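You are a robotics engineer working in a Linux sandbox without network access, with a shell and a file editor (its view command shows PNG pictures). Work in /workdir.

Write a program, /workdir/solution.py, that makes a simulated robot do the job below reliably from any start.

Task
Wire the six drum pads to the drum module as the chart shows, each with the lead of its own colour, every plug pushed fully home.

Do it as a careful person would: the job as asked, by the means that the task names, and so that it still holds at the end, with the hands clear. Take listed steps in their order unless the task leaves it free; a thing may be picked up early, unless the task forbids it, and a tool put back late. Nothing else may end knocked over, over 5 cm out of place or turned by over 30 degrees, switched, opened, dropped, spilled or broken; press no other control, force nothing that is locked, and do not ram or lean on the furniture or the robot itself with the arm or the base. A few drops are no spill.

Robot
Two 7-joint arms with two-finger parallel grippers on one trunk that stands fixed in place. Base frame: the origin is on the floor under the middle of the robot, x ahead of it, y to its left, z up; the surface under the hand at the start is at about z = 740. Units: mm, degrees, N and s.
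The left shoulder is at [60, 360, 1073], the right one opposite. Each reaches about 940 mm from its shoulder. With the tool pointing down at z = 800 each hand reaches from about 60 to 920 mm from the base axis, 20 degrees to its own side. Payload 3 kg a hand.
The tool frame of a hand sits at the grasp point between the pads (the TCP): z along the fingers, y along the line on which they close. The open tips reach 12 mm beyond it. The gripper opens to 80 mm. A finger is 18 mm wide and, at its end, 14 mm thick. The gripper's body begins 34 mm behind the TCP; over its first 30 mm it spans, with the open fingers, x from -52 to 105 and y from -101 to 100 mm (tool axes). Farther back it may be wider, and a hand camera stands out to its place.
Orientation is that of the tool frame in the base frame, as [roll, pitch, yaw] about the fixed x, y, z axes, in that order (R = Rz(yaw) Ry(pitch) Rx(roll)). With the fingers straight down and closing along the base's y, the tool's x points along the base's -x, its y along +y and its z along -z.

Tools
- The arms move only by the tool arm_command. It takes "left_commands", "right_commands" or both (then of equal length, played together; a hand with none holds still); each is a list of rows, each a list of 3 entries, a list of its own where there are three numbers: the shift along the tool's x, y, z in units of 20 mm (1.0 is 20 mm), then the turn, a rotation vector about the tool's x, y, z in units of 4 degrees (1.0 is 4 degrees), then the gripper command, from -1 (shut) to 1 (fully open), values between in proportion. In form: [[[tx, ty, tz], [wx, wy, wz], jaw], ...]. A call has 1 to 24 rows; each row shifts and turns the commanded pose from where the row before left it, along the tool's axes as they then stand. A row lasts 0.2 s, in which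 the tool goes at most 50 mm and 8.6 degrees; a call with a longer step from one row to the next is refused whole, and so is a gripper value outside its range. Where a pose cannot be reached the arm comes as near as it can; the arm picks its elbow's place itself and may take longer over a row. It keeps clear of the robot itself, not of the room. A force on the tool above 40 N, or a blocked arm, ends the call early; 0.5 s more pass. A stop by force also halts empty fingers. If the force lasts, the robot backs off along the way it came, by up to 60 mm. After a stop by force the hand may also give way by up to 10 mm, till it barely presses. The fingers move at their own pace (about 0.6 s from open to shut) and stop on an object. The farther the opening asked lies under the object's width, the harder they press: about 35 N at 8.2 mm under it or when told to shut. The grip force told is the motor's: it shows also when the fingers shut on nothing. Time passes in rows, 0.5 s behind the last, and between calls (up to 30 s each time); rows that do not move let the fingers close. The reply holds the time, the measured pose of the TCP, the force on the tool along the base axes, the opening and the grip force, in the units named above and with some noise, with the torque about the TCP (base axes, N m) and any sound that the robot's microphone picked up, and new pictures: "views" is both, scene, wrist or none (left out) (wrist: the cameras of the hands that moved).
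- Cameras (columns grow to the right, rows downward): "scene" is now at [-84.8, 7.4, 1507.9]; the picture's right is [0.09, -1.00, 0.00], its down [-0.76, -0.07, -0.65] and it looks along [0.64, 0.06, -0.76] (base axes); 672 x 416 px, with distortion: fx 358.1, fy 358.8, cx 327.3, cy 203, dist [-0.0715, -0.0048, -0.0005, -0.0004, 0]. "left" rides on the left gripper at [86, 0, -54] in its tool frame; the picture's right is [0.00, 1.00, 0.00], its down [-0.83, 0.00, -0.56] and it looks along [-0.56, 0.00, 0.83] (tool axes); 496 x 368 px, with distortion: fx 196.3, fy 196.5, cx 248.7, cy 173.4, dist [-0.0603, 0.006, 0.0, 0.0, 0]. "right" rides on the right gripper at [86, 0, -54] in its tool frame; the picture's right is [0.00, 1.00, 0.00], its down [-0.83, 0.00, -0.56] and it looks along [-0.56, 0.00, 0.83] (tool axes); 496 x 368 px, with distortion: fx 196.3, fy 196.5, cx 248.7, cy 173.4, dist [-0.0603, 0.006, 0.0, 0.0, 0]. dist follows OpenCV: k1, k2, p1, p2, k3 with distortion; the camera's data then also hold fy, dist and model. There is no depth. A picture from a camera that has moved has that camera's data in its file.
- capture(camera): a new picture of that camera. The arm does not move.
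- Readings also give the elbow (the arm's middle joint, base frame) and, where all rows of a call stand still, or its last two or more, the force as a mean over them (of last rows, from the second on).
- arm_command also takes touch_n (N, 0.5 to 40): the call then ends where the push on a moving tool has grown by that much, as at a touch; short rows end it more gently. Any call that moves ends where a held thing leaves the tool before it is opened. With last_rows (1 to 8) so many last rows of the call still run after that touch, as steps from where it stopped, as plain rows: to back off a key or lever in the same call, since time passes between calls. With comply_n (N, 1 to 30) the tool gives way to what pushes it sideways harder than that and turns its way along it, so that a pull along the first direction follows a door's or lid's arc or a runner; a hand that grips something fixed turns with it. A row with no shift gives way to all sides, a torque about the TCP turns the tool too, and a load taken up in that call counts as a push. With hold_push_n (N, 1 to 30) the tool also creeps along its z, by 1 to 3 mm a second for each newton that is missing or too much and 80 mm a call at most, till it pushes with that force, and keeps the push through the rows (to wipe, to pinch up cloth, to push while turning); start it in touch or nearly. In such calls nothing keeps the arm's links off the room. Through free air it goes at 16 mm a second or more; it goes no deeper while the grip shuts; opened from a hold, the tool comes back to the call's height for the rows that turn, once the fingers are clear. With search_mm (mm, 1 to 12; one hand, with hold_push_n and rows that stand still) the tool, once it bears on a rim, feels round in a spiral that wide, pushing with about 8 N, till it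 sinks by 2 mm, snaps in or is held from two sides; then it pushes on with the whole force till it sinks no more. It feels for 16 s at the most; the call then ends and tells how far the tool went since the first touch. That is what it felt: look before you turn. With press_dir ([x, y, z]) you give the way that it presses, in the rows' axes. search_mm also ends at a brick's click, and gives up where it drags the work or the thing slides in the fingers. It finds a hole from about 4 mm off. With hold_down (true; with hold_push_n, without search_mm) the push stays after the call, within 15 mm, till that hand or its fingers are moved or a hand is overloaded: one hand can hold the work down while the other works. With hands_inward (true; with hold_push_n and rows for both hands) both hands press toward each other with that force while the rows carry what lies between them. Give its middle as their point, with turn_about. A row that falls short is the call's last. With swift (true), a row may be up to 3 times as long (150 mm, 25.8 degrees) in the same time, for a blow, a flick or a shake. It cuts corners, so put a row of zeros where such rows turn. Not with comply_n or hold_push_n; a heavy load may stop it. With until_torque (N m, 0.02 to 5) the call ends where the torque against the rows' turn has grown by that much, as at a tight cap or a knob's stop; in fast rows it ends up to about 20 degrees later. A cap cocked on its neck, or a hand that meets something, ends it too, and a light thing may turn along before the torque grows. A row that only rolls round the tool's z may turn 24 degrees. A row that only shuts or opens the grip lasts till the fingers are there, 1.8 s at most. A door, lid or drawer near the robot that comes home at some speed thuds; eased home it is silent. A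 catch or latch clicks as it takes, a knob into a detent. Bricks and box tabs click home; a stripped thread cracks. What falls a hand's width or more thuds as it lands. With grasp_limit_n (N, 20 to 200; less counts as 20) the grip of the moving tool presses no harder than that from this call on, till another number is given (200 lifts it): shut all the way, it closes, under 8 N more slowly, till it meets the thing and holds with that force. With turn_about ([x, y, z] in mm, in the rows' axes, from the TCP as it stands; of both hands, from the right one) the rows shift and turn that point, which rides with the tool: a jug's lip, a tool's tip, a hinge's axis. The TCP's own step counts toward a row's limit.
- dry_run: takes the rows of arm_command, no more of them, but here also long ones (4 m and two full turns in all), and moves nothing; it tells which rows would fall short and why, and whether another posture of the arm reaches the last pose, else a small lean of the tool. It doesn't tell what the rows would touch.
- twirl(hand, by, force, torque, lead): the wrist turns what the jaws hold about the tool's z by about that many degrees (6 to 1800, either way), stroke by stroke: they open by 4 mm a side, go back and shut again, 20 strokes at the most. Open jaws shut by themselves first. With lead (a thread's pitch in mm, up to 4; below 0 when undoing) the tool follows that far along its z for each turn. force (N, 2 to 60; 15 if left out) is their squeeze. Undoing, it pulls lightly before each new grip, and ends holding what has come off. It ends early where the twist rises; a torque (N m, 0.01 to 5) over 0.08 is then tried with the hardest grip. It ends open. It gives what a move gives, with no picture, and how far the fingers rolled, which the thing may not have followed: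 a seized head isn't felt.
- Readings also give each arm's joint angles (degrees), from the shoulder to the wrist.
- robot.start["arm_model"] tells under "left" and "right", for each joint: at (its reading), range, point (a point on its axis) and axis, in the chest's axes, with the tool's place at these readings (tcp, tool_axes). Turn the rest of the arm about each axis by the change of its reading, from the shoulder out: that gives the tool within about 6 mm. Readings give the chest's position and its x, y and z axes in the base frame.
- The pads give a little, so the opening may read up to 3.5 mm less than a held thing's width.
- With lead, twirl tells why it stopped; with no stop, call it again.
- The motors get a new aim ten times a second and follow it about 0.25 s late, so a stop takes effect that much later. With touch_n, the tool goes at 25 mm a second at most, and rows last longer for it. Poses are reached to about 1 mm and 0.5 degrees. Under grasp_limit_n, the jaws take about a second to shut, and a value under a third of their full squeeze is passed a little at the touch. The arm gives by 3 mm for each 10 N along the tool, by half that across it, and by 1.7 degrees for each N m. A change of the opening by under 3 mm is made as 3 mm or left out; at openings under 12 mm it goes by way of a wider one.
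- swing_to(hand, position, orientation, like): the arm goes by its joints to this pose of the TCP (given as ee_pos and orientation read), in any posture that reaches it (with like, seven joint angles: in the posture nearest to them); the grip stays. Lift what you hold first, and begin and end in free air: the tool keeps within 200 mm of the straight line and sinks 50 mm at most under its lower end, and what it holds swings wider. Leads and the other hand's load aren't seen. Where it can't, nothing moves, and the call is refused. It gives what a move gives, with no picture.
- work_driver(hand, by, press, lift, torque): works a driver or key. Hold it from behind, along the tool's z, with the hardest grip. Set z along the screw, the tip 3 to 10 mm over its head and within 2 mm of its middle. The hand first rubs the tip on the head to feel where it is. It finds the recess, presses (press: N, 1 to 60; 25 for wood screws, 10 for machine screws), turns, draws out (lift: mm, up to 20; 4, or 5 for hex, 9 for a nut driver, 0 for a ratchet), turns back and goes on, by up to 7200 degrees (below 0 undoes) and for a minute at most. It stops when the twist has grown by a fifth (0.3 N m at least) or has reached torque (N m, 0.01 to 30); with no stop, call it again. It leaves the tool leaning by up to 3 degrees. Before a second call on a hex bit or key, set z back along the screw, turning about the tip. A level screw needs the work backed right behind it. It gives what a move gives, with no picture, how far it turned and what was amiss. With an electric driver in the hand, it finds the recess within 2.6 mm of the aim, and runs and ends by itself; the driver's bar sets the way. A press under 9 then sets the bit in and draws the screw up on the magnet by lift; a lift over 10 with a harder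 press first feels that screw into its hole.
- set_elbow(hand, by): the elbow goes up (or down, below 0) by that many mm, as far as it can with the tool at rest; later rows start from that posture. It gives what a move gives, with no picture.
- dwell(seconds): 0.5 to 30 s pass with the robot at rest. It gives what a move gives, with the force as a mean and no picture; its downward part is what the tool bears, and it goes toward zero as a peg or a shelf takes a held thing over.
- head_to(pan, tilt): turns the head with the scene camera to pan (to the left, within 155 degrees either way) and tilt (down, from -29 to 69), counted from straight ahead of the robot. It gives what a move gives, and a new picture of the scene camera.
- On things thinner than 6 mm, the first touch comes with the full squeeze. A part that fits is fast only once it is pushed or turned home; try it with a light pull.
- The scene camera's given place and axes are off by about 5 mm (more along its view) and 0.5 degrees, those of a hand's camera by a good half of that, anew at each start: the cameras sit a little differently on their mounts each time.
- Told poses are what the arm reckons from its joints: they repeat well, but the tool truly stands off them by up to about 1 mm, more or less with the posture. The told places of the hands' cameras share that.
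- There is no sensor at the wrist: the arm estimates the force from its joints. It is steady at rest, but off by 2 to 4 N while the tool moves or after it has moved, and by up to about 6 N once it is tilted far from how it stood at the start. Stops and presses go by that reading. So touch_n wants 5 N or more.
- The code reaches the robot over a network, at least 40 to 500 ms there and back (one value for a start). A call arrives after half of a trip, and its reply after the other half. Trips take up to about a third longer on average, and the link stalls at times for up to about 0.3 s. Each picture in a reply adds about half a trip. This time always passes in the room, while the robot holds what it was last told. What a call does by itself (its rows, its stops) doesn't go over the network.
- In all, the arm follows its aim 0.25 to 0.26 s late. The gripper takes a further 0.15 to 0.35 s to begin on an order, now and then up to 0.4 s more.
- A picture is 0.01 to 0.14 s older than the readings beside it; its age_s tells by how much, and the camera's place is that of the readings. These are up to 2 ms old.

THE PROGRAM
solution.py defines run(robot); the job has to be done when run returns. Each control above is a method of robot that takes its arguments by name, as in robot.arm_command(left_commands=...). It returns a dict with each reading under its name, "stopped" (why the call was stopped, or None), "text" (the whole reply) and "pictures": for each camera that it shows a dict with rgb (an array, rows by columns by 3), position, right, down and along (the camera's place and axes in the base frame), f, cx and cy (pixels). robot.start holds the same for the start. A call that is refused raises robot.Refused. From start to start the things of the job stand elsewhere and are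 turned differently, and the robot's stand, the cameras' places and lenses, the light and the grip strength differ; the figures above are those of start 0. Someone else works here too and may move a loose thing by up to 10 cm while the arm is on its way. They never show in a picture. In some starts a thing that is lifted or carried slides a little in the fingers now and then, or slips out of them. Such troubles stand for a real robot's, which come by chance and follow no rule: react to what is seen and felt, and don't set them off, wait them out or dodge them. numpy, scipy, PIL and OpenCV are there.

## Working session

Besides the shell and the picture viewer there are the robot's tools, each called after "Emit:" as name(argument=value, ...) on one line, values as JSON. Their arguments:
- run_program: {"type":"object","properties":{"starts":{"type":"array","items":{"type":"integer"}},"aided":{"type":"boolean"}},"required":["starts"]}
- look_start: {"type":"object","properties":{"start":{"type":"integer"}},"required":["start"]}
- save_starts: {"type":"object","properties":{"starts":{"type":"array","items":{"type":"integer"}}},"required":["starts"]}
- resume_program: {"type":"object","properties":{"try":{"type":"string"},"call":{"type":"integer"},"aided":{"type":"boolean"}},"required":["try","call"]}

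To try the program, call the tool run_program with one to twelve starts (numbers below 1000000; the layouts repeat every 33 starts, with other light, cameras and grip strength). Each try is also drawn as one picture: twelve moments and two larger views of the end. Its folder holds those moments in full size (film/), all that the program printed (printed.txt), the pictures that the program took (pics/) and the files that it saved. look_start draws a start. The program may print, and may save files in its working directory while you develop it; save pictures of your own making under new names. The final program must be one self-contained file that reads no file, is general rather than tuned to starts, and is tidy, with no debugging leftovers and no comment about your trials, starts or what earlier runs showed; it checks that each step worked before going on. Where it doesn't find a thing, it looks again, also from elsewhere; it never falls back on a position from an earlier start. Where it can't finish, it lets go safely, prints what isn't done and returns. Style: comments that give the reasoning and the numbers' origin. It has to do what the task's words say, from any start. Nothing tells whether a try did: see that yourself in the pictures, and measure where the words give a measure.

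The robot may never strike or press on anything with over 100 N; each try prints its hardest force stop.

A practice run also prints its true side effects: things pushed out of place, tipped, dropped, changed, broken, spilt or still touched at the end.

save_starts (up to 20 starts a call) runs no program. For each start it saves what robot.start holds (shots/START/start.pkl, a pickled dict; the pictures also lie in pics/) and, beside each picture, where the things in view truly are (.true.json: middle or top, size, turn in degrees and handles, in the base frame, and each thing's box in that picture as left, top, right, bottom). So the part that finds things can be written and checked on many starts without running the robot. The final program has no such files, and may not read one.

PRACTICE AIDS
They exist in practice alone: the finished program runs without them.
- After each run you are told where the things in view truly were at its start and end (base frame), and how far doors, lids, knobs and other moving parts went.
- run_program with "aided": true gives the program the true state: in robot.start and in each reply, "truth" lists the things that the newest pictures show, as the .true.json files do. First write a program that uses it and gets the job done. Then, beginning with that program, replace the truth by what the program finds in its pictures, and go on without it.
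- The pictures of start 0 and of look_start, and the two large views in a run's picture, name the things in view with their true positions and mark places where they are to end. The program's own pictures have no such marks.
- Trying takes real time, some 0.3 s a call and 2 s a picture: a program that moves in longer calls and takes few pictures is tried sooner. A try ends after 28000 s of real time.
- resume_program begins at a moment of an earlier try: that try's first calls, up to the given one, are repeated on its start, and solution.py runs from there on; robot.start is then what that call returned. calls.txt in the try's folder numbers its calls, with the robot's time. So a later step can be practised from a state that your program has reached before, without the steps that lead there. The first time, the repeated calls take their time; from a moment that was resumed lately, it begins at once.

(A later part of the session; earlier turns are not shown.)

```bash
cd /workdir && cat src/g_job.py
```

```text
# ---------------------------------------------------------------- the job

TRAVEL = 105.0          # TCP height over the table at which fingers and plug pass over the pads
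PIN = TIP - SHOULDER
SURE, FAINT = 0.3, 0.12     # likenesses: of a plug in plain view, and of one half hidden by a cable
DROP = 42.0             # TCP height at which a cable is let go
CRAMPED = 125.0         # nearer to the rack than this, the hand fits only some ways round
AWKWARD = 14.0          # a grip's cost from which it is better to shift the plug first
SNAG = 10.0             # a pull that tells of a taut cable, and is too weak to draw a plug
TRIES = 12              # for each socket
PUSH = 20.0             # a plug snaps home at about 15 N and slides in the fingers at about 26 N


class Job:
    def __init__(self, robot):
        self.robot = robot
        self.arms = [Arm(robot, 'left'), Arm(robot, 'right')]
        self.busy = None        # the arm that is over the table
        self.rack = None
        self.wanted = {}        # socket place: colour
        self.started = set()    # sockets with a plug in them, home or not
        self.seated = set()
        self.loose = {}         # colour: its plugs on the table, as last seen
        self.tried = {place: [] for place in SOCKET_PLACES}     # what was tried for each socket
        self.tries = dict.fromkeys(SOCKET_PLACES, 0)
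        self.readied = None     # the socket whose plug has just been laid more handily
        self.trouble = None

    # ---- getting to know the place

    def park(self, arm):
        """Out to the arm's own side, clear of the other arm and of the head camera's view."""
        arm.rise(TRAVEL)
        arm.swing(np.array([420, arm.sign * 520, TABLE + 310]), 0)

    def use(self, arm):
        if self.busy not in (None, arm):
            self.park(self.busy)
        self.busy = arm
        if arm.rack is None:
            self.calibrate(arm)

    def read_scene(self):
        """Finds rack, pads and chart. Two pictures from different angles have to agree."""
        for arm in self.arms:
            self.park(arm)
        readings = []
        for pan, tilt in ((0, 46), (8, 38), (-8, 40), (20, 48), (-20, 48), (0, 30), (0, 58), (35, 42), (-35, 42)):
            view = View(self.robot.head_to(pan=pan, tilt=tilt)['pictures']['scene'])
            pads = find_pads(view)
            inputs = pads and read_chart(view, pads[0])
            if inputs:
                wanted = dict(zip(SOCKET_PLACES, pads[1] + inputs))
                if wanted in readings:
                    self.rack, self.wanted = pads[0], wanted
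                    return
                readings.append(wanted)
        raise Setback('the pads and the chart could not be made out')

    def calibrate(self, arm):
        """Fits the rack and the arm's camera mount to the socket rings."""
        rack, sightings, s = self.rack, [], arm.sign
        for before, along, height, yaw, lean in ((75, 130, 130, 0, 12), (45, 260, 105, 0, 12), (55, 70, 105, -40, 12),
                                                 (45, 30, 105, 35, 12), (115, 130, 220, 0, -20)):
            arm.move(rack.point(before, s * along, height), rack.yaw + s * yaw, lean)
            view = arm.look()
            rings = find_rings(view, rack, 8 if sightings else 25)
            if len(rings) >= 3:
                sightings.append((view, rings))
                rack, arm.mount, miss = fit_rack(sightings, rack, arm.mount)
        if len(sightings) < 4 or miss > 0.8:
            raise Setback('the sockets could not be made out')
        arm.rack = rack
        say(arm.side, 'rack', arm.rack.origin, arm.rack.yaw, arm.mount, miss)

    # ---- finding plugs

    def loose_plugs(self, top, rack, least=SURE):
        """The plugs on the table. Those in their sockets show at the table's level too, and
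        so does their boot with the cable behind it, which is like a faint plug in reverse."""
        taken = [top.index(rack.point(before, place, SOCKET_HEIGHT))
                 for place in self.started for before in ((16, 50) if place in self.seated else (16, 26, 36, 50))]
        return [plug for plug in top.plugs(least)
                if rack.local(plug.middle)[0] < TABLE_DEPTH + 5
                and all(np.linalg.norm(top.index(plug.middle) - spot) > 14 for spot in taken)]

    def survey(self, arm, along=150):
        """The table from 300 mm above, some 650 mm of it, about this far to the arm's side."""
        along *= arm.sign
        arm.rise(TRAVEL)
        arm.swing(arm.rack.point(115, along, 220), -20)
        top = TopView(arm.look(), arm.rack, arm.rack.point(160, along, 0), 170, 360)
        plugs = self.loose_plugs(top, arm.rack)
        for colour in COLOURS:
            missing = sum(self.wanted[place] == colour for place in SOCKET_PLACES if place not in self.started)
            own = [plug for plug in plugs if plug.colour == colour][:missing]
            if own or not missing or self.side_of(colour) == arm.sign:
                self.loose[colour] = own
        return top, plugs

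    def search(self, arm, colour):
        """Looks for a missing plug from other places. Returns the last survey and its plugs."""
        for along in (330, 0, 200):
            top, plugs = self.survey(arm, along)
            if self.loose[colour]:
                break
        return top, plugs

    def look_closely(self, arm, plug, yaw):
        """The plug again, from 160 mm above and nearly straight down."""
        place = plug.middle + 35 * unit(yaw)
        place[2] = TABLE + TRAVEL
        arm.rise(TRAVEL)
        arm.move(place, yaw, 0)
        top = TopView(arm.look(), arm.rack, plug.middle, 100, 100)
        plugs = self.loose_plugs(top, arm.rack, FAINT)
        for seen in plugs:
            if seen.colour == plug.colour and np.linalg.norm(seen.middle - plug.middle) < 15:
                return top, [other for other in plugs if other.score > SURE], seen
        raise Setback(f'the {plug.colour} plug is no longer there')

    def look_at_sockets(self, arm, places):
        """The plugs in these neighbouring sockets, as {place: plug}, from nearly above."""
        rack, along = arm.rack, np.mean(places)
        arm.rise(TRAVEL)
        arm.move(rack.point(-5, along, TRAVEL + 10), rack.yaw, 0)
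        top = TopView(arm.look(), rack, rack.point(60, along, 0), 90, int(np.ptp(places) / 2) + 70, SOCKET_HEIGHT - 1.5)
        found = {}
        for place in places:
            trials = [Plug(self.wanted[place], rack.point(0, place, SOCKET_HEIGHT - 1.5) - out * unit(heading), heading)
                      for out in np.arange(SHOULDER, TIP, 1.5) for heading in rack.yaw + np.array([0, -3, 3, -6, 6, -9, 9])]
            plug = top.refine(max(trials, key=top.likeness))
            say('socket', place, 'out %.1f side %.1f heading %.1f score %.2f' % (rack.local(plug.middle)[0] - SHOULDER, rack.local(plug.middle)[1] - place, plug.heading, plug.score))
            # Its axis has to meet the face at the hole, within the pin's length.
            before = rack.local(plug.middle)[0]
            if plug.score > 0.25 and before < TIP + 1 and abs(rack.local(plug.point(before))[1] - place) < 5:
                found[place] = plug
        return found

    # ---- choosing

    def socket_of(self, colour, places):
        return next(place for place in places if self.wanted[place] == colour)

    def side_of(self, colour):
        """1 if this colour's pad is on the left, else -1."""
        return int(np.sign(self.socket_of(colour, PAD_PLACES)))

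    def arm_for(self, place):
        """The arm on the side of the lead's pad, unless only the other reaches the socket."""
        own, other = self.arms[::self.side_of(self.wanted[place])]
        return own if own.reaches(self.rack.point(SHOULDER, place, 0)) else other

    def before(self, plug):
        return self.rack.local(plug.middle)[0]

    def buried_by(self, place):
        """The other leads' loose plugs, each with the likelihood that this socket's cable will
        lie over it. That comes 60 mm straight out and then curves to where it lay before."""
        colour = self.wanted[place]
        side = self.side_of(colour)
        for plug in self.loose.get(colour, [])[:1]:
            before, along, _ = self.rack.local(plug.point(-110))
            joint = (max(before, 130), side * max(side * along, side * place + 50))
            strand = np.vstack([np.linspace((0, place), (60, place), 7), np.linspace((60, place), joint, 25)])
            for other in sum((plugs for name, plugs in self.loose.items() if name != colour), []):
                yield other, ramp(np.linalg.norm(strand - self.rack.local(other.point(5))[:2], axis=1).min(), 75, 40)

    def next_socket(self, places):
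        """Outer sockets go before inner ones, and so pads before inputs: then no plug is carried
        back over a lead that its own cable runs under, which would clasp that lead. But a lead's
        last plug goes first if it is about to fall off the table, or to be buried close to the
        rack, where the hand could hardly get at it."""
        patience = max(3, min(self.tries[place] for place in places))
        places = [place for place in places if self.tries[place] <= patience]
        for place in places:
            if place in self.started or place == self.readied:
                return place

        def delay(place):
            harm = sum(likelihood * (8 if self.before(plug) < CRAMPED else 2) for plug, likelihood in self.buried_by(place))
            return ((-20 if place in PAD_PLACES else harm) - self.side_of(self.wanted[place]) * place / 110
                    - 2.1 * (self.arm_for(place) is self.busy))

        place = min(places, key=delay)
        at_risk = [plug for plugs in self.loose.values() for plug in plugs if self.before(plug) > TABLE_DEPTH - 30]
        if place in PAD_PLACES:
            at_risk += [plug for plug, likelihood in self.buried_by(place) if likelihood > 0.3 and self.before(plug) < CRAMPED]
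        for plug in at_risk:
            if self.socket_of(plug.colour, PAD_PLACES) in self.started and self.socket_of(plug.colour, INPUT_PLACES) in places:
                return self.socket_of(plug.colour, INPUT_PLACES)
        return place

    def best_grip(self, arm, top, plugs, plug, failures):
        """The cheapest grip that fits, with its cost; styles that failed before cost more. A
        cable over barrel or pin would be carried along and pinched at the socket."""
        covered = plug.score < SURE or top.covering(plug, -SHOULDER, TIP - 5) > 16
        others = [other for other in plugs if other is not plug and np.linalg.norm(other.middle - plug.middle) < 110]
        best = (np.inf, None)
        for cost, grip in grips_for(plug):
            cost += 25 * covered + 4 * failures.count(grip.style) + 0.003 * abs(wrap(grip.yaw))
            if cost > best[0] or arm.wrist_yaw(grip.yaw, grip.place) is None or not arm.reaches(grip.place):
                continue
            cost += grip.obstacles(top, others)
            if cost < best[0] and grip.clears(arm.rack, self.started):
                best = (cost, grip)
        return best

    def free_spot(self, arm, top, plugs, plug, behind=0.0):
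        """The plug as it should be laid for a better grip: near by and clear of other leads, with
        room for a hand that holds it so far behind the barrel's middle."""
        points = lattice(top.corner, (0, 1, 0), (1, 0, 0), *top.cable.shape[::-1])
        # The plug and the near part of its cable come along.
        staying = plug.height_at(points, 4.0) == 0
        for _, point, _ in top.follow(plug.colour, plug.point(BOOT_END), plug.heading + 180, int(behind) + 60):
            staying &= np.linalg.norm(points - point, axis=-1) > 8
        clutter = np.maximum(top.cable * staying, ~top.seen)
        for other in plugs:
            if np.linalg.norm(other.middle - plug.middle) > 15:
                clutter = clutter + 2 * (other.height_at(points, 2.0) > 0)
        clutter = cv2.GaussianBlur(np.float32(clutter), (0, 0), 14)
        middles, best = points[::8, ::8].reshape(-1, 3), (np.inf, plug)
        for turned in (0, -25, 25, -50, 50):
            ahead = unit(plug.heading + turned)
            costs = np.linalg.norm(middles - plug.middle, axis=1) / 80 + abs(turned) / 60
            costs += 25 * sum(top.read(clutter, middles + along * ahead, 1.0) for along in (-25, -5, 15, 35))
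            for along in (TIP, -behind):
                before, aside, _ = arm.rack.local(middles + along * ahead)
                costs += 100 * ((before < CRAMPED) | (before > TABLE_DEPTH - 50) | (np.abs(aside) > 430))
                costs += 100 * ~arm.reaches(middles + along * ahead)
            if costs.min() < best[0]:
                best = (costs.min(), Plug(plug.colour, middles[costs.argmin()], plug.heading + turned))
        return best[1]

    def cable_grip(self, arm, top, plugs, plug, best_way):
        """A grip on the plug's cable alone, about so far behind the boot. Returns that way too."""
        best = (np.inf, None, None)
        strangers = sum(top.lead(name) for name in COLOURS if name != plug.colour)
        for way, point, heading in top.follow(plug.colour, plug.point(BOOT_END), plug.heading + 180, 240):
            for askew in (0, 180, -35, 35, 145, -145):
                grip = Grip(Plug(plug.colour, point, heading + askew), 0.0, 0.0, DEEP)
                if (arm.wrist_yaw(grip.yaw, grip.place) is not None and arm.reaches(grip.place)
                        and arm.rack.local(point)[0] < TABLE_DEPTH - 12 and grip.clears(arm.rack, self.started)):
                    between = grip.plug.point(*patch((-12, 12), (0.5, 12.5)).T) - 4 * UP
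                    cost = (grip.obstacles(top, plugs) + 150 * top.read(strangers, between).mean()
                            + abs(way - best_way) / 25 + abs(wrap(grip.yaw)) / 120 + (askew % 180 != 0))
                    if cost < best[0]:
                        best = (cost, grip, way)
        if best[1] is None:
            raise Setback(f'the {plug.colour} lead lies out of reach')
        say('DRAG', np.round(arm.rack.local(plug.middle)[:2]), round(plug.heading), 'at', best[2], round(best[1].yaw), 'cost %.1f' % best[0])
        return best[1:]

    # ---- handling

    def close_on(self, arm, grip):
        """Comes down, feeling for the table or the plug, and shuts the fingers. Returns by how
        much the touch came early, or None if there was none."""
        yaw = arm.wrist_yaw(grip.yaw, grip.place)
        arm.opening = grip.opening
        arm.move([*grip.place[:2], TABLE + TRAVEL - 15], yaw, grip.lean)
        arm.settle(grip.place + 18 * UP, yaw, grip.lean, pace=20)
        touched = arm.feel(-UP, arm.place[2] - grip.place[2], 0.0 if grip.tips == SHALLOW else 7.0)
        early = arm.place[2] - grip.place[2]
        say('touch', touched, 'early %.1f' % early, arm.force)
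        # A finger may stand on a cable, or the plug may lie on one; anything higher is in the way.
< truncated lines 269-343 >
...ion=(0, (aim - tilt) / steps, 0))] * steps + [arm.row()] * 6,
                                turn_about=pivot.tolist())
            tilt, gained = aim, (arm.place - start) @ rack.inward
            say('  push', aim, np.array(rack.local(arm.place)) - (0, place, 0), arm.force, arm.gap, arm.sounds, stopped or '')
            if 'snap' in arm.sounds:
                arm.press(rack.inward, push, [arm.row()] * 3)
                return True
            if gained > 2 or count == 0:
                # A wedged pin pushes the hand towards where it would go in straight.
                way = 1 if arm.force[2] > idle else -1
                aims = [tilt + way * step for step in (2, -2, 4, -4, 6, -6) if abs(tilt + way * step - first) < 9]
            if stopped or not aims or rack.local(arm.place)[0] < FINGER_HALF_WIDTH + 3:
                break
        arm.send([arm.row(rotation=(0, (first - tilt) / 4, 0))] * 4, turn_about=pivot.tolist())
        return 'snap' in arm.sounds

    def let_go(self, arm):
        """Leaves a plug in its socket: the fingers open no wider than its neighbours allow."""
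        if arm.gap > 25:
            # The front finger needs room to open towards the rack.
            arm.slide(-arm.rack.inward, [0.5])
            arm.jaws(35.0)
        else:
            arm.jaws(23.0)
        arm.slide(UP, [3, 4, 6, 8, 12])
        arm.rise(TRAVEL)

    def finish(self, arm, place):
        """Takes a plug that hangs in its socket by its sides and pushes it home."""
        rack = arm.rack
        plug = self.look_at_sockets(arm, [place]).get(place)
        if plug is None:
            self.started.discard(place)
            raise Setback('the plug did not stay in its socket')
        out = rack.local(plug.middle)[0] - SHOULDER
        # The pin has 0.6 mm of play in the hole, by which the plug droops.
        droop = min(np.degrees(0.6 / max(PIN - out, 1)), 7)
        lever = rack.local(plug.point(-4))[0] + (PIN - out) / 2
        where = plug.point(-4) + (1.5 + 5 - lever * np.radians(droop)) * UP
        arm.opening = 24.0
        arm.move([*where[:2], TABLE + TRAVEL - 15], plug.heading, droop / 2)
        arm.settle(where, plug.heading, droop / 2, pace=12)
        arm.jaws(0.0)
        say('regrip', arm.gap, arm.force)
        if not 12.0 < arm.gap < 15.0:
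            if arm.gap < 5:
                self.started.discard(place)
            self.let_go(arm)
            raise Setback('the fingers missed the barrel')
        # Turned about the part of the pin that is in, the plug comes level and square.
        level = turn('z', rack.yaw - plug.heading) @ turn('y', droop)
        pivot = arm.axes.T @ (rack.point((out - PIN) / 2, place, SOCKET_HEIGHT) - arm.place)
        rotation = arm.axes.T @ Rotation.from_matrix(level).as_rotvec(degrees=True)
        arm.send([arm.row(rotation=rotation / 4)] * 4 + [arm.row()] * 2, turn_about=pivot.tolist())
        self.push_home(arm, place, 0.0)

    def push_home(self, arm, place, tilt):
        """A plug that won't go home is drawn out again, to shed whatever is in its way."""
        push = PUSH + 4 * ('push' in self.tried[place])
        if 'snap' in arm.sounds or self.work_home(arm, place, push, tilt):
            self.let_go(arm)
            self.seated.add(place)
            say('SEATED', self.wanted[place], place)
            return
        self.tried[place].append('push')
        if arm.slide(-arm.rack.inward, [2] * 22):
            self.let_go(arm)
        else:
            self.started.discard(place)
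        raise Setback('the plug did not snap home')

    def lay_down(self, arm, place):
        """Sets what is held on the table, at place or right here. The fingers open wide and
        leave slowly, as a springy lead can lodge the plug between them."""
        if place is not None:
            self.carry(arm, place, arm.yaw, arm.lean)
        arm.feel(-UP, arm.place[2] - TABLE - tips_below(arm.lean) - (0 if arm.gap < 25 else 10), 4)
        arm.slide(UP, [1.0])
        arm.jaws(arm.gap + 30)
        arm.rise(TRAVEL, pace=15)

    def free_hand(self, arm):
        """After a setback: lays down what is held, opens, and goes up."""
        if arm.holds() and arm.place[2] > TABLE + 32:
            before, along, _ = self.rack.local(arm.place)
            with suppress(Setback):
                self.lay_down(arm, self.rack.point(np.clip(before, CRAMPED, TABLE_DEPTH - 80), along, 0))
        if arm.holds() or arm.gap < 20:
            arm.jaws(max(arm.gap + 10, 23))
        arm.rise(TRAVEL, pace=15, touch_n=SNAG)

    def shed_cable(self, arm):
        """A springy cable can come to rest on top of a finger's pad. Let down until the table
        bears it, it stays there while that finger steps aside."""
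        for step in (35, 60, 90, 120):
            side = arm.snagged_finger()
            if not side:
                return
            say('shed', side, step)
            before, along, _ = self.rack.local(arm.place)
            arm.opening = 80.0
            with suppress(Setback):
                arm.move(self.rack.point(np.clip(before, CRAMPED, TABLE_DEPTH - 80), np.clip(along, -380, 380), TRAVEL),
                         self.rack.yaw, 0, touch_n=2 * SNAG)
                arm.feel(-UP, TRAVEL - FINGER_END - 2 * BARREL_R - 2, 0.0)
                arm.slide(side * arm.axes[:, 1], [step / 8] * 8, touch_n=SNAG)
            arm.rise(TRAVEL, touch_n=SNAG)

    def take_cable(self, arm, grip):
        self.close_on(arm, grip)
        if not CABLE_R < arm.gap < 3 * CABLE_R:
            raise Setback('the fingers missed the cable')

    def trail(self, arm, path):
        """Takes the held cable along a path of (place, yaw), or until it is taut, and lets it go.
        Pressed to the table, it would spring up on to a pad; from DROP it falls clear."""
        with suppress(Setback):
            for place, yaw in path:
                arm.move(place, yaw, 0, touch_n=SNAG)
        say('  trail', np.round(arm.rack.local(arm.place)), arm.force, arm.gap)
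        over = max(arm.place[2] - TABLE - (DROP if arm.rack.local(arm.place)[0] > CRAMPED - 10 else TRAVEL + 20), 0)
        arm.slide(-UP, [over / 8] * 8, touch_n=SNAG)
        arm.jaws(80.0)
        arm.rise(TRAVEL, pace=15)

    def pluck(self, arm, top, plugs, plug):
        """Lifts a plug that can't be taken by its cable, so high that it dangles and sheds what lay
        on it. Then its tip is set on a free spot, and the hand backs away as it comes down."""
        grip, way = self.cable_grip(arm, top, plugs, plug, 64)
        self.take_cable(arm, grip)
        behind = way - BOOT_END
        spot = self.free_spot(arm, top, plugs, plug, behind)
        say('  spot', np.round(arm.rack.local(spot.middle)[:2]), round(spot.heading))
        high = (behind + TIP + 45) * UP
        yaw = arm.wrist_yaw(arm.yaw + wrap(spot.heading - plug.heading), spot.middle) or arm.yaw
        self.trail(arm, [(arm.place + high, arm.yaw), (spot.point(0) + high, yaw), (spot.point(0) + high - 50 * UP, yaw),
                         (spot.point(-behind) + (DROP - BARREL_R) * UP, yaw)])

    def haul(self, arm, top, colour, crossing):
        """Brings back a plug that hangs off the table on a lead whose other end is wired. The cable
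        is taken at the edge, lifted as high as it allows, and laid out along the rack."""
        rack = arm.rack
        grip, _ = self.cable_grip(arm, top, [], Plug(colour, crossing + BOOT_END * rack.inward, rack.yaw + 180), 0)
        self.take_cable(arm, grip)
        anchor = next(place for place in self.started if self.wanted[place] == colour)
        tether = np.linalg.norm(arm.place - rack.point(-BOOT_END + SHOULDER, anchor, SOCKET_HEIGHT)) - 10
        side = 1 if anchor > rack.local(crossing)[1] else -1
        side = side if arm.reaches(rack.point(0, anchor + side * tether, 0)) else -side
        yaw = arm.wrist_yaw(arm.yaw + 50 * side, rack.point(100, anchor, 0)) or arm.yaw
        # Points on the tether's sphere. Only from above the rack is the plug well over the edge.
        arc = [(rack.point(before * tether, np.clip(anchor + side * along * tether, -480, 480), SOCKET_HEIGHT + height * tether), yaw)
               for before, along, height in ((0.3, 0.1, 0.95), (-0.15, 0.35, 0.85), (0.0, 0.75, 0.6), (0.35, 0.93, 0.25))]
        self.trail(arm, [(rack.point(230, anchor, 0.7 * tether), arm.yaw)] + arc)

    def fetch(self, arm, place, wide, all_plugs):
        """Puts a loose plug into this socket, or else lays it more handily."""
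        colour, rack, failures = self.wanted[place], arm.rack, self.tried[place]
        if not self.loose.get(colour):
            wide, all_plugs = self.search(arm, colour)
        if not self.loose[colour]:
            # A loop over the edge crosses it twice, an end once. Else the plug is half hidden.
            crossings = wide.edge_crossings(colour, rack)
            faint = [plug for plug in self.loose_plugs(wide, rack, FAINT) if plug.colour == colour]
            say('missing', colour, [np.round(rack.local(c)[:2]) for c in crossings], len(faint))
            failures.append('search')
            if len(crossings) % 2 and colour in map(self.wanted.get, self.started) and failures.count('search') % 3:
                self.readied = place
                return self.haul(arm, wide, colour, crossings[failures.count('search') % len(crossings)])
            if not faint:
                raise Setback(f'no loose {colour} plug is in sight')
            self.loose[colour] = [faint[(failures.count('search') - 1) % len(faint)]]
        # A lead's spring drives the plug that stays behind away from the one that is taken. So it is
        # the one nearer to the rack that goes first, but towards the table's edge the outer one.
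        pair = sorted(self.loose[colour], key=self.before)
        outer = self.before(pair[-1])
        pair = pair[-1:] if outer > TABLE_DEPTH - 55 else pair[::-1] if outer > TABLE_DEPTH - 85 else pair
        choices = [(plug, *self.best_grip(arm, wide, all_plugs, plug, failures)) for plug in pair]
        plug, cost, grip = min(choices, key=lambda choice: choice[1] > AWKWARD)
        say(colour, place, [(np.round(arm.rack.local(p.middle)[:2]), round(p.heading), round(p.score, 2)) for p in self.loose[colour]], '%.1f' % cost)
        top, plugs, plug = self.look_closely(arm, plug, arm.wrist_yaw(grip.yaw, grip.place) if grip else rack.yaw)
        cost, grip = self.best_grip(arm, top, plugs, plug, failures)
        if cost > AWKWARD + 5 * failures.count('pluck'):
            say('pluck', 'cost %.1f cover %.0f score %.2f' % (cost, top.covering(plug, -16, TIP), plug.score))
            failures[:] = [failure for failure in failures if not isinstance(failure, tuple)] + ['pluck']
            self.readied = place
            return self.pluck(arm, wide, all_plugs, plug)
        say('close', np.round(arm.rack.local(plug.middle)[:2], 1), round(plug.heading), round(plug.score, 2), grip.kind, 'turned', grip.turned, 'lean', grip.lean, 'tips %.1f' % grip.tips, grip.along, grip.across, 'cost %.1f' % cost)
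        failures.append(grip.style)
        middle = self.take(arm, grip)
        if not grip.plugs_in:
            self.lay_down(arm, self.free_spot(arm, wide, all_plugs, plug).middle)
            failures.pop()
            self.readied = place
            return
        higher = self.start_plug(arm, grip, middle, place)
        if grip.kind == 'sides':
            # A hand that had to go higher holds the plug tip down.
            self.push_home(arm, place, -np.degrees(higher / (TIP - grip.along)))
        else:
            self.let_go(arm)

    # ---- the whole

    def step(self, places):
        """One try at the socket whose turn it is, once a fresh look has confirmed that."""
        place = self.next_socket(places)
        arm = self.arm_for(place)
        arm.sounds = ''
        try:
            self.use(arm)
            if place in self.started:
                return self.finish(arm, place)
            top, plugs = self.survey(arm)
            place = self.next_socket([place for place in places if self.arm_for(place) is arm and place not in self.started])
            say('turn', place)
            self.readied = None
            self.fetch(arm, place, top, plugs)
        finally:
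            self.tries[place] += 1

    def check(self):
        """Looks at every socket, and at a doubtful one again from straight above. What isn't
        home is struck off, to be done again. A plug that is home measures up to 2 mm out."""
        for places in sorted((PAD_PLACES[:3], INPUT_PLACES, PAD_PLACES[3:]), key=lambda places: self.busy.sign * -places[0]):
            arm = self.arms[places[0] < 0]
            self.use(arm)
            plugs = self.look_at_sockets(arm, places)
            for place in self.seated.intersection(places):
                for look in range(2):
                    if place in plugs and arm.rack.local(plugs[place].middle)[0] < SHOULDER + 2.8:
                        break
                    if look:
                        say('CHECK FAILED', place)
                        self.seated.discard(place)
                    else:
                        plugs.pop(place, None)
                        plugs.update(self.look_at_sockets(arm, [place]))

    def open_sockets(self):
        return [place for place in SOCKET_PLACES if place not in self.seated and self.tries[place] < TRIES]

    def wire(self):
        """Goes on until a last look finds every plug home, or the tries are used up."""
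        for _ in range(TRIES * len(SOCKET_PLACES)):
            try:
                if not self.open_sockets():
                    self.check()
                if not self.open_sockets():
                    return
                self.step(self.open_sockets())
            except Setback as setback:
                say(f'SETBACK: {setback}')
                self.trouble = setback
                self.free_hand(self.busy)
            self.shed_cable(self.busy)

    def stand_clear(self):
        for arm in self.arms:
            for _ in range(3):
                try:
                    self.park(arm)
                    break
                except Setback:
                    self.free_hand(arm)
                    self.shed_cable(arm)

    def report(self):
        for place in SOCKET_PLACES:
            if place not in self.seated:
                socket = 'its pad' if place in PAD_PLACES else f'input {INPUT_PLACES.index(place) + 1}'
                print(f'Not done: the {self.wanted[place]} lead is not home in {socket}.')
        print('All six pads are wired.' if len(self.seated) == len(SOCKET_PLACES) else f'The last trouble: {self.trouble}')
        say('DONE', len(self.seated))


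def run(robot):
    job = Job(robot)
    try:
        job.read_scene()
    except Setback as setback:
        print(f'Not done: no lead is wired, as {setback}.')
        return
    job.wire()
    job.stand_clear()
    job.report()
```

```bash
cd /workdir && sed -n 262,348p src/g_job.py
```

```text
        arm.opening = grip.opening
        arm.move([*grip.place[:2], TABLE + TRAVEL - 15], yaw, grip.lean)
        arm.settle(grip.place + 18 * UP, yaw, grip.lean, pace=20)
        touched = arm.feel(-UP, arm.place[2] - grip.place[2], 0.0 if grip.tips == SHALLOW else 7.0)
        early = arm.place[2] - grip.place[2]
        say('touch', touched, 'early %.1f' % early, arm.force)
        # A finger may stand on a cable, or the plug may lie on one; anything higher is in the way.
        if early > 2 * CABLE_R + 1.5 or grip.kind == 'sides' and early + grip.tips > 6:
            raise Setback('the fingers came down on something')
        if touched:
            arm.slide(UP, [DEEP if grip.kind == 'sides' else 0.2])
        if grip.across and grip.kind == 'sides':
            arm.slide(grip.plug.point(0) - grip.plug.point(0, grip.across), [1.0])
        arm.jaws(0.0 if grip.kind == 'sides' else 20.0)
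        say('gap', arm.gap)
        return early if touched else None

    def take(self, arm, grip):
        """Grips the plug. Returns the barrel's middle in the tool's axes."""
        early = self.close_on(arm, grip)
        # The pads give by about a millimetre.
        low, high = (12.0, 14.3) if grip.kind == 'sides' else (29.0, 32.5 if grip.plugs_in else 36.0)
        if not low < arm.gap < high:
            raise Setback(f'the fingers closed to {arm.gap:.0f} mm, which is not the barrel')
        if early is not None and grip.tips == DEEP and abs(early + DEEP) < 2.2:
            arm.touches.append(arm.rack.origin[2] + early + DEEP)
        middle = arm.axes.T @ (np.array([*grip.plug.middle[:2], arm.table() + BARREL_R]) - arm.place)
        if early is not None and grip.kind == 'ends':
            # Whatever the plug lies on, it is where the finger ends felt it.
            middle += arm.axes[2] * (ENDS_DEPTH - middle[2]) / arm.axes[2, 2]
        middle[1] = 0.0
        return middle

    def carry(self, arm, place, yaw, lean):
        """Lifts the held plug gently and brings it over place."""
        gap = arm.gap
        stopped = arm.slide(UP, [4, 8]) or arm.rise(TRAVEL, pace=16)
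        if not stopped:
            arm.move([*place[:2], arm.place[2]], yaw, lean, pace=25)
        if stopped or abs(arm.gap - gap) > 2.5:
            raise Setback(stopped or 'the plug slipped')

    def start_plug(self, arm, grip, middle, place):
        """Brings the held plug's tip into its socket. Returns how much higher than reckoned
        the hand had to be for that."""
        rack = arm.rack
        yaw, lean = rack.yaw + grip.turned, grip.lean
        if grip.kind == 'ends':
            # A lean only rolls this plug; leaning back eases a wrist near its stop by 25 degrees.
            lean = -14.0 if arm.wrist_angle(yaw, rack.socket(place)) > 95 else 0.0
        at_face = rack.point(TIP, place, SOCKET_HEIGHT + arm.table() - rack.origin[2]) - tool_axes(yaw, lean) @ middle
        self.carry(arm, at_face - 14 * rack.inward, yaw, lean)
        # Under 12 N the round tip finds the hole from 3 mm off. If the plug has shifted in the
        # fingers, it is mostly by tipping, so the further tries go up and down first.
        for aside, up in ((0, 0), (0, 4), (0, -4), (4, 0), (-4, 0), (0, 8), (0, -8), (0, 12)):
            arm.settle(at_face - 6 * rack.inward + aside * rack.left + up * UP, yaw, lean, pace=14)
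            if aside == up == 0: say('ready', arm.force, arm.joints, arm.look() and '')
            gap = arm.gap
            arm.slide(rack.inward, [1.5] * 14, touch_n=12)
            say('fed', arm.place - at_face, arm.force)
            if arm.gap < gap - 2.5:
                self.started.add(place)
                raise Setback('the plug slipped at the socket')
            depth = (arm.place - at_face) @ rack.inward
            if depth > 5:
                self.started.add(place)
                return up
            arm.slide(-rack.inward, [(depth + 6) / 3] * 3)
        arm.slide(-rack.inward, [4] * 3)
        raise Setback('the plug did not find its socket')

    def work_home(self, arm, place, push, aim):
        """Pushes the held plug home. Two degrees of tilt wedge the pin, so it is rocked about
        the socket's mouth, from the tilt aim outwards. True at the snap."""
        rack = arm.rack
        idle, tilt, aims, first = arm.force[2], 0.0, [aim], aim
        arm.sounds = arm.sounds.replace('snap', '')
        for count in range(16):
            aim, start = aims.pop(0), arm.place
            steps = int(abs(aim - tilt)) + 1
            pivot = arm.axes.T @ (rack.point(-5, place, SOCKET_HEIGHT) - arm.place)
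            stopped = arm.press(rack.inward, push, [arm.row(rotation=(0, (aim - tilt) / steps, 0))] * steps + [arm.row()] * 6,
                                turn_about=pivot.tolist())
            tilt, gained = aim, (arm.place - start) @ rack.inward
            say('  push', aim, np.array(rack.local(arm.place)) - (0, place, 0), arm.force, arm.gap, arm.sounds, stopped or '')
            if 'snap' in arm.sounds:
                arm.press(rack.inward, push, [arm.row()] * 3)
```

```bash
cd /workdir && cat src/a_head.py src/e_arm.py src/f_grips.py src/z_dev.py
```

```text
"""Wires six drum pads to the drum module, each with the lead of its own colour.

The head camera finds the row of pads and reads the chart. Each hand camera is then
calibrated on the socket rings. Plug by plug, a hand looks, takes the barrel from
above, checks how it sits in the fingers and feels it into its socket till it snaps.
Units are mm, degrees, N and s, in the base frame unless said otherwise.
"""
from contextlib import suppress

import cv2
import numpy as np
from scipy import ndimage
from scipy.optimize import least_squares, linear_sum_assignment
from scipy.spatial.transform import Rotation

# Sizes of the equipment, measured in close pictures and by touch.
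TABLE = 740.0                   # as the task gives it; each hand refines it by touch
TABLE_DEPTH = 300.0             # from the rack's face to the table's front edge
SOCKET_HEIGHT = 36.0            # socket axes above the table
RIM_HEIGHT, RIM_BACK = 72.0, 50.0   # a pad's coloured rim: above the table, behind the face
# Places along the front face, from the module's middle, positive to the left.
PAD_PLACES = (390.0, 280.0, 170.0, -170.0, -280.0, -390.0)
INPUT_PLACES = (90.0, 54.0, 18.0, -18.0, -54.0, -90.0)      # inputs 1 to 6
SOCKET_PLACES = PAD_PLACES + INPUT_PLACES
# A plug along its axis, from the barrel's middle: pin to +44, barrel +-16, boot to -26.
TIP, SHOULDER, BOOT_END = 44.0, 16.0, -26.0
BARREL_R, PIN_R, CABLE_R = 7.0, 3.2, 2.3
COLOURS = ('red', 'white', 'green', 'yellow', 'blue', 'orange')
UP = np.array([0.0, 0.0, 1.0])


def unit(angle):
    """Level unit vector with this heading."""
    return np.array([np.cos(np.radians(angle)), np.sin(np.radians(angle)), 0.0])


def wrap(angle):
    return (angle + 180.0) % 360.0 - 180.0


def turn(axis, angle):
    return Rotation.from_euler(axis, angle, degrees=True).as_matrix()


class View:
    """One picture with its camera model. mount is the camera's error on its holder:
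    a shift and a rotation vector, both in the camera's axes."""

    def __init__(self, picture, mount=None):
        self.rgb = picture['rgb']
        self.told_place = np.array(picture['position'], float)
        u, _, vt = np.linalg.svd(np.array([picture[k] for k in ('right', 'down', 'along')], float).T)
        self.told_axes = u @ vt
        self.focal = np.array([picture['f'], picture.get('fy', picture['f'])], float)
        self.middle = np.array([picture['cx'], picture['cy']], float)
        self.dist = np.array(picture.get('dist', np.zeros(5)), float)
        self.set_mount(np.zeros(6) if mount is None else mount)

    def set_mount(self, mount):
        self.place = self.told_place + self.told_axes @ mount[:3]
        self.axes = self.told_axes @ Rotation.from_rotvec(mount[3:], degrees=True).as_matrix()

    def project(self, points):
        q = (np.asarray(points, float) - self.place) @ self.axes
        depth = np.maximum(q[..., 2], 1e-3)
        x, y = q[..., 0] / depth, q[..., 1] / depth
        # The lens polynomial folds back far outside the picture, so its radius is capped.
        r2 = np.minimum(x * x + y * y, 3.5)
        k1, k2, p1, p2, k3 = self.dist
        gain = 1 + r2 * (k1 + r2 * (k2 + r2 * k3))
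        bent = np.stack([x * gain + 2 * p1 * x * y + p2 * (r2 + 2 * x * x),
                         y * gain + p1 * (r2 + 2 * y * y) + 2 * p2 * x * y], -1)
        return bent * self.focal + self.middle

    def inside(self, pixels, margin=2):
        rows, columns = self.rgb.shape[:2]
        u, v = pixels[..., 0], pixels[..., 1]
        return (u >= margin) & (u <= columns - 1 - margin) & (v >= margin) & (v <= rows - 1 - margin)

    def sample(self, points, image=None):
        """Colours at a 2-d array of points, and which of them lie in the picture."""
        pixels = np.clip(self.project(points), -1e4, 1e4).astype(np.float32)
        image = self.rgb if image is None else image
        values = cv2.remap(image, pixels[..., 0], pixels[..., 1], cv2.INTER_LINEAR,
                           borderMode=cv2.BORDER_REPLICATE)
        return values.astype(np.float32), self.inside(pixels)


def lattice(origin, across, down, columns, rows):
    return (np.asarray(origin, float) + np.arange(columns)[None, :, None] * np.asarray(across, float)
            + np.arange(rows)[:, None, None] * np.asarray(down, float))


class Rack:
    """The row of pads and the module. Its origin is on the table under the middle of the
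    common front face; 'inward' is the way a plug goes in."""

    def __init__(self, x, y, z, yaw):
        self.origin, self.yaw = np.array([x, y, z], float), float(yaw)
        self.inward, self.left = unit(yaw), unit(yaw + 90)

    def point(self, before, along, height):
        """The point so far before the face, along it and above the table."""
        before, along, height = (np.asarray(a, float)[..., None] for a in (before, along, height))
        return self.origin - before * self.inward + along * self.left + height * UP

    def local(self, points):
        d = np.asarray(points, float) - self.origin
        return -d @ self.inward, d @ self.left, d[..., 2]

    def socket(self, place):
        return self.point(0.0, place, SOCKET_HEIGHT)


# ---------------------------------------------------------------- arms

# A finger as its camera sees it, in the tool's axes with y counted from the pad's face: the black
# pad's front and top, and the white slope above it. Each keeps 2 mm within the part's outline.
PAD_FRONT = np.array([(9, y, z) for y in range(2, 7) for z in range(-5, 7)])
PAD_TOP = np.array([(x, y, -5.5) for y in range(2, 7) for x in range(-4, 9)])
SLOPE = np.array([(x, 11 + 0.75 * up, -7 - up) for up in range(14) for x in range(9)])


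class Setback(Exception):
    """A step didn't work out. The hand is freed and the plug is looked for anew."""


def tool_axes(yaw, lean):
    """Fingers down, closing across the heading yaw and leant so that they point ahead along
    it. The camera then sits behind the fingers and looks ahead."""
    return turn('z', yaw) @ turn('y', -lean) @ np.diag([-1.0, 1.0, -1.0])


class Arm:
    """One arm, with what it has learnt about its own camera and about the rack. Each arm
    keeps its own rack, as each reckons its place about a millimetre wrong in its own way."""

    def __init__(self, robot, side):
        self.robot, self.side, self.sign = robot, side, 1 if side == 'left' else -1
        model = robot.start['arm_model'][side]
        self.shoulder, self.wrist_range = np.array(model['point'][0]), model['range'][6]
        self.opening, self.yaw, self.sounds = 80.0, 0.0, ''
        self.rack, self.mount, self.touches = None, np.zeros(6), []
        self.read(robot.start)

    def read(self, reply):
        self.place = np.array(reply[self.side + '_ee_pos'], float)
        self.axes = Rotation.from_euler('xyz', reply[self.side + '_orientation'], degrees=True).as_matrix()
        self.force = np.array(reply[self.side + '_wrist_force'], float)
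        self.gap, self.joints = reply[self.side + '_finger_gap'], reply[self.side + '_joint angles']
        self.sounds += str(reply.get('heard') or '')
        # The yaw is kept unwrapped, so that the wrist always unwinds the way it came.
        self.yaw += wrap(np.degrees(np.arctan2(-self.axes[0, 1], self.axes[1, 1])) - self.yaw)
        self.lean = np.degrees(np.arctan2(self.axes[:, 2] @ unit(self.yaw), -self.axes[2, 2]))
        return reply.get('stopped')

    def wrist_angle(self, yaw, place):
        """With the fingers down, the last joint reads the yaw less the arm's own bearing."""
        return self.sign * (yaw - np.degrees(np.arctan2(place[1] - self.shoulder[1], place[0] - self.shoulder[0])))

    def wrist_yaw(self, yaw, place):
        """The winding of this yaw that the last joint can reach at place, or None."""
        low, high = self.wrist_range
        for wound in sorted(wrap(yaw) + np.array([-360, 0, 360]), key=abs):
            if low + 12 < self.wrist_angle(wound, place) < high - 12:
                return float(wound)
        return None

    def reaches(self, place):
        """With the fingers down near the table, the arm works from 200 to 790 mm off its shoulder."""
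        return np.abs(np.linalg.norm((place - self.shoulder)[..., :2], axis=-1) - 495) < 295

    def table(self):
        """The table's height as this arm reckons it: by touch, and by the rings to begin with."""
        return float(np.median(self.touches[-5:] + [self.rack.origin[2]]))

    def holds(self):
        return self.gap > self.opening + 2.5

    def row(self, shift=(0, 0, 0), rotation=(0, 0, 0)):
        return [[float(s) / 20 for s in shift], [float(r) / 4 for r in rotation], self.opening / 40 - 1]

    def send(self, rows, **options):
        """Plays the rows; returns why they were stopped, or None."""
        for first in range(0, len(rows), 24):
            stopped = self.read(self.robot.arm_command(**{self.side + '_commands': rows[first:first + 24]}, **options))
            if stopped:
                return stopped
        return None

    def is_at(self, place, yaw, lean, within):
        return np.linalg.norm(self.place - place) < within and max(abs(self.yaw - yaw), abs(self.lean - lean)) < within

    def move(self, place, yaw=None, lean=None, pace=45.0, **options):
        """Goes straight to a pose in free air, by pace mm a row. A change of lean swings the
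        whole forearm, so it is made more slowly than one of yaw."""
        yaw, lean = self.yaw if yaw is None else yaw, self.lean if lean is None else lean
        way = np.asarray(place, float) - self.place
        count = int(max(np.linalg.norm(way) / pace, np.hypot(yaw - self.yaw, 2.5 * (lean - self.lean)) / 7.5)) + 1
        rows, axes = [], self.axes
        for part in np.arange(1, count + 1) / count:
            ahead = tool_axes(self.yaw + part * (yaw - self.yaw), self.lean + part * (lean - self.lean))
            rows.append(self.row(axes.T @ way / count, Rotation.from_matrix(axes.T @ ahead).as_rotvec(degrees=True)))
            axes = ahead
        self.yaw = yaw if abs(yaw - self.yaw) < 170 else (yaw + self.yaw) / 2
        stopped = self.send(rows + [self.row()], **options)
        if not stopped and not self.is_at(place, yaw, lean, 3):
            stopped = self.send([self.row()] * 3)
        if stopped or not self.is_at(place, yaw, lean, 8):
            raise Setback(stopped or 'the arm fell short')

    def settle(self, place, yaw, lean, pace=45.0):
        """A move, repeated while more than the arm's own scatter is left over."""
        for _ in range(3):
            self.move(place, yaw, lean, pace)
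            if self.is_at(place, yaw, lean, 0.6):
                return

    def swing(self, place, lean):
        """To a pose high in free air, there with the elbow up and the wrist unwound: over many
        turns of the hand the elbow creeps aside, and the wrist's range goes with it."""
        try:
            self.move(place, 0, lean)
            if abs(self.joints[2]) < 15 and abs(self.joints[4]) < 35:
                return
        except Setback:
            self.rise(150)
        bearing = self.wrist_angle(0, place)
        self.yaw = 0.0
        try:
            stopped = self.read(self.robot.swing_to(
                hand=self.side, position=[float(p) for p in place], like=[bearing, 5, 0, 125, 0, 50 - lean, bearing],
                orientation=Rotation.from_matrix(tool_axes(0, lean)).as_euler('xyz', degrees=True).tolist()))
        except self.robot.Refused as refusal:
            stopped = self.send([self.row()]) or str(refusal)
        if stopped:
            raise Setback(stopped)
        say('swung', self.joints, self.place - place)

    def slide(self, way, steps, **options):
        """Steps along a direction from the pose last ordered, as is needed in contact."""
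        return self.send([self.row(self.axes.T @ way * step) for step in steps], **options)

    def feel(self, way, expected, beyond=7.0):
        """Goes along way till a touch that is expected so far off, the last part at 5 mm/s.
        It aims well beyond, as the arm gives 3 mm for 10 N. True at a touch."""
        fast = max(expected - 6, 0)
        count = int(np.ceil(fast / 4))
        steps = [fast / max(count, 1)] * count + [1.0] * int(np.ceil(expected - fast + beyond))
        return bool(self.slide(way, steps, touch_n=5.5))

    def press(self, way, push, rows, **options):
        return self.send(rows, hold_push_n=push, press_dir=(self.axes.T @ way).tolist(), **options)

    def rise(self, height, pace=30.0, **options):
        """Straight up to this height over the table, unless already there."""
        lift = TABLE + height - self.place[2]
        if lift > 2:
            count = int(lift / pace) + 1
            return self.slide(UP, [lift / count] * count, **options)
        return None

    def jaws(self, opening):
        self.opening = opening
        self.send([self.row()])

    def look(self):
        reply = self.robot.capture(camera=self.side)
        self.sounds += str(reply.get('heard') or '')
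        return View(reply['pictures'][self.side], self.mount)

    def snagged_finger(self):
        """The side, along the tool's y, of a finger that shows a lead's colour; else 0."""
        view = self.look()
        for side in (1, -1):
            front, top, slope = (view.sample([self.place + (part + (0, self.gap / 2, 0)) * (1, side, 1) @ self.axes.T])[0][0]
                                 for part in (PAD_FRONT, PAD_TOP, SLOPE))
            white = np.maximum(np.percentile(slope, 80, axis=0), 1)
            signs = (np.ptp(np.vstack([front, top]) / white, axis=1) > 0.15, np.ptp(slope / white, axis=1) > 0.2,
                     (front / white).min(axis=1) > 0.65)
            if max(sign.mean() for sign in signs) > 0.06:
                return side
        return 0


# ---------------------------------------------------------------- ways to take a plug

FINGER_END, FINGER_HALF_WIDTH, FINGER_THICKNESS = 12.6, 9.0, 15.0
# The hand's underside in its own axes, as strips of (x from, x to, half of y, z). The task
# gives its outline; the steps in it were found by touch.
UNDERSIDE = np.array([(x, y, z)
                      for x0, x1, half, z in ((-14, 14, 101, -34), (-28, 65, 101, -39), (-52, -28, 101, -44), (65, 105, 50, -34))
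                      for x in np.linspace(x0, x1, 5) for y in np.linspace(-half, half, 21)])
DEEP, SHALLOW = 0.6, 4.8        # finger ends just off the table, or just over a cable
# Finger ends that rest on pin and boot stand 3.7 mm over the plug's axis.
ENDS_DEPTH = FINGER_END + 3.7


def finger_points(opening, margin=0.0):
    """Points over both fingers' ends, in the tool's axes."""
    x, y = np.meshgrid(np.linspace(-FINGER_HALF_WIDTH - margin, FINGER_HALF_WIDTH + margin, 11),
                       opening / 2 + np.linspace(-margin, FINGER_THICKNESS + margin, 10))
    return np.vstack([np.stack([x.ravel(), side * y.ravel(), np.full(x.size, FINGER_END)], 1) for side in (1, -1)])


def tips_below(lean):
    """How far the fingers' lowest edge lies under the TCP."""
    return FINGER_END * np.cos(np.radians(lean)) + FINGER_HALF_WIDTH * abs(np.sin(np.radians(lean)))


class Grip:
    """A pose of the hand at a plug, turned by so much against it. 'sides' takes the barrel
    between the pads, and can push it home. 'ends' takes it by its two end faces, above pin
    and boot: that fits close to the rack and over cables, but a finger is then in the way of
    all but the pin's first 9 mm. tips is the fingers' height over the table."""

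    def __init__(self, plug, turned, lean, tips=None, along=0.0, across=0.0):
        self.plug, self.turned, self.lean, self.along, self.across = plug, turned, lean, along, across
        self.kind, self.opening = ('ends', 42.0) if turned else ('sides', 24.0)
        self.tips = tips or BARREL_R + ENDS_DEPTH * np.cos(np.radians(lean)) - tips_below(lean)
        self.yaw = plug.heading + turned
        self.axes = tool_axes(self.yaw, lean)
        # The fingers' middle line goes through the chosen point of the plug's axis.
        depth = (self.tips + tips_below(lean) - BARREL_R) / np.cos(np.radians(lean))
        self.place = plug.point(along, across) - depth * self.axes[:, 2]
        self.style = (self.kind, self.tips == DEEP)
        # Held askew, a plug can only be laid down elsewhere.
        self.plugs_in = turned % 90 == 0

    def clears(self, rack, taken, margin=4.0):
        """Whether hand and fingers keep off the rack and the plugs in the taken sockets."""
        points = self.place + np.vstack([UNDERSIDE, finger_points(self.opening)]) @ self.axes.T
        before, along, height = rack.local(points)
        # The boxes are 60 mm high; a pad's head, 45 mm in radius, reaches 76 mm.
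        tops = np.where((before < margin) & (np.abs(along) < PAD_PLACES[0] + 60), 60.0, -10.0)
        to_pad = np.hypot(before[:, None] + RIM_BACK, along[:, None] - PAD_PLACES).min(axis=1)
        tops[to_pad < 45 + margin] = 76.0
        for place in taken:
            over = (before < SHOULDER - BOOT_END + margin) & (np.abs(along - place) < BARREL_R + margin)
            tops[over] = np.maximum(tops[over], SOCKET_HEIGHT + BARREL_R)
        return bool((height > tops + 2).all())

    def obstacles(self, top, others):
        """A cost for what the fingers' ends would come down on, plugs or cables, and for a
        cable along the barrel, which the pads would take with it."""
        ends = self.place + finger_points(self.opening, 1.0) @ self.axes.T
        on_plug = sum((other.height_at(ends, 1.0) > self.tips for other in others), np.zeros(len(ends)))
        ends[:, 2] = top.table + CABLE_R
        on_cable = top.read(top.cable, ends) * (self.plug.height_at(ends, 3.0) == 0)
        cost = 150 * on_plug.mean() + (100 if self.tips == DEEP else 25) * on_cable.mean()
        if self.kind == 'sides':
            flanks = patch((self.along - 10, self.along + 10), (9.5, 11.5))
            return cost + 30 * top.read(top.cable, self.plug.point(*flanks.T) - 3 * UP).mean()
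        return cost + min(top.covering(self.plug, BOOT_END - 10, -SHOULDER), 20)


def grips_for(plug):
    """All grips worth trying, each with a cost for its own drawbacks. A lean lifts the hand's
    front over the rack, but brings the wrist near its stretched pose."""
    for lean in (0.0, 8.0, 16.0, 23.0):
        # 4 mm behind the barrel's middle, the fingers stay 11 mm off the rack with the plug home.
        for along in (-4.0, -7.0, 0.0):
            for across in (0.0, -2.5, 2.5):
                for tips in (DEEP, SHALLOW):
                    yield (lean / 6 + 5 * (tips != DEEP) + 0.15 * abs(along + 4) + 0.2 * abs(across),
                           Grip(plug, 0.0, lean, tips, along, across))
        for turned in (90.0, -90.0):
            for askew in (0, -8, 8, -16, 16):
                for across in (0.0, -3.0, 3.0):
                    yield (2 + (lean / 12) ** 2 + 0.3 * abs(across) + (10 + (askew / 8) ** 2) * (askew != 0),
                           Grip(plug, turned + askew, lean, across=across))


# ---- development only
import traceback as _tb
np.set_printoptions(precision=1, suppress=True, linewidth=200)
_state = {'t': 0.0, 'n': 0, 'pic': 0}
def say(*a):
    with open('log.txt', 'a') as f: print('%5.0f c%d' % (_state['t'], _state['n']), *a, file=f)
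class _Spy:
    def __init__(s, r): s._r = r; s.start = r.start; s.Refused = r.Refused
    def __getattr__(s, name):
        f = getattr(s._r, name)
        def g(**k):
            rep = f(**k); _state['n'] += 1; _state['t'] = rep.get('time', _state['t'])
            if rep.get('heard') and 'snap' not in str(rep['heard']): say('HEARD', rep['heard'])
            if rep.get('stopped') and 'touch_n' not in k and 'search_mm' not in k: say('STOPPED', rep['stopped'])
            with open('calls.log', 'a') as fl:
                h = 'left' if 'left_commands' in k else 'right'
                print(_state['n'], name, {a: b for a, b in k.items() if 'commands' not in a}, *([h, len(k[h + '_commands'])] + [rep.get(h + x) for x in ('_ee_pos', '_orientation', '_wrist_force', '_finger_gap', '_joint angles')] + [rep.get('time'), rep.get('stopped'), rep.get('heard')] if name == 'arm_command' else []), file=fl)
            return rep
        return g
_run = run
def run(robot):
    try: _run(_Spy(robot))
    except Exception: say('CRASH', _tb.format_exc()); print('CRASH')
```

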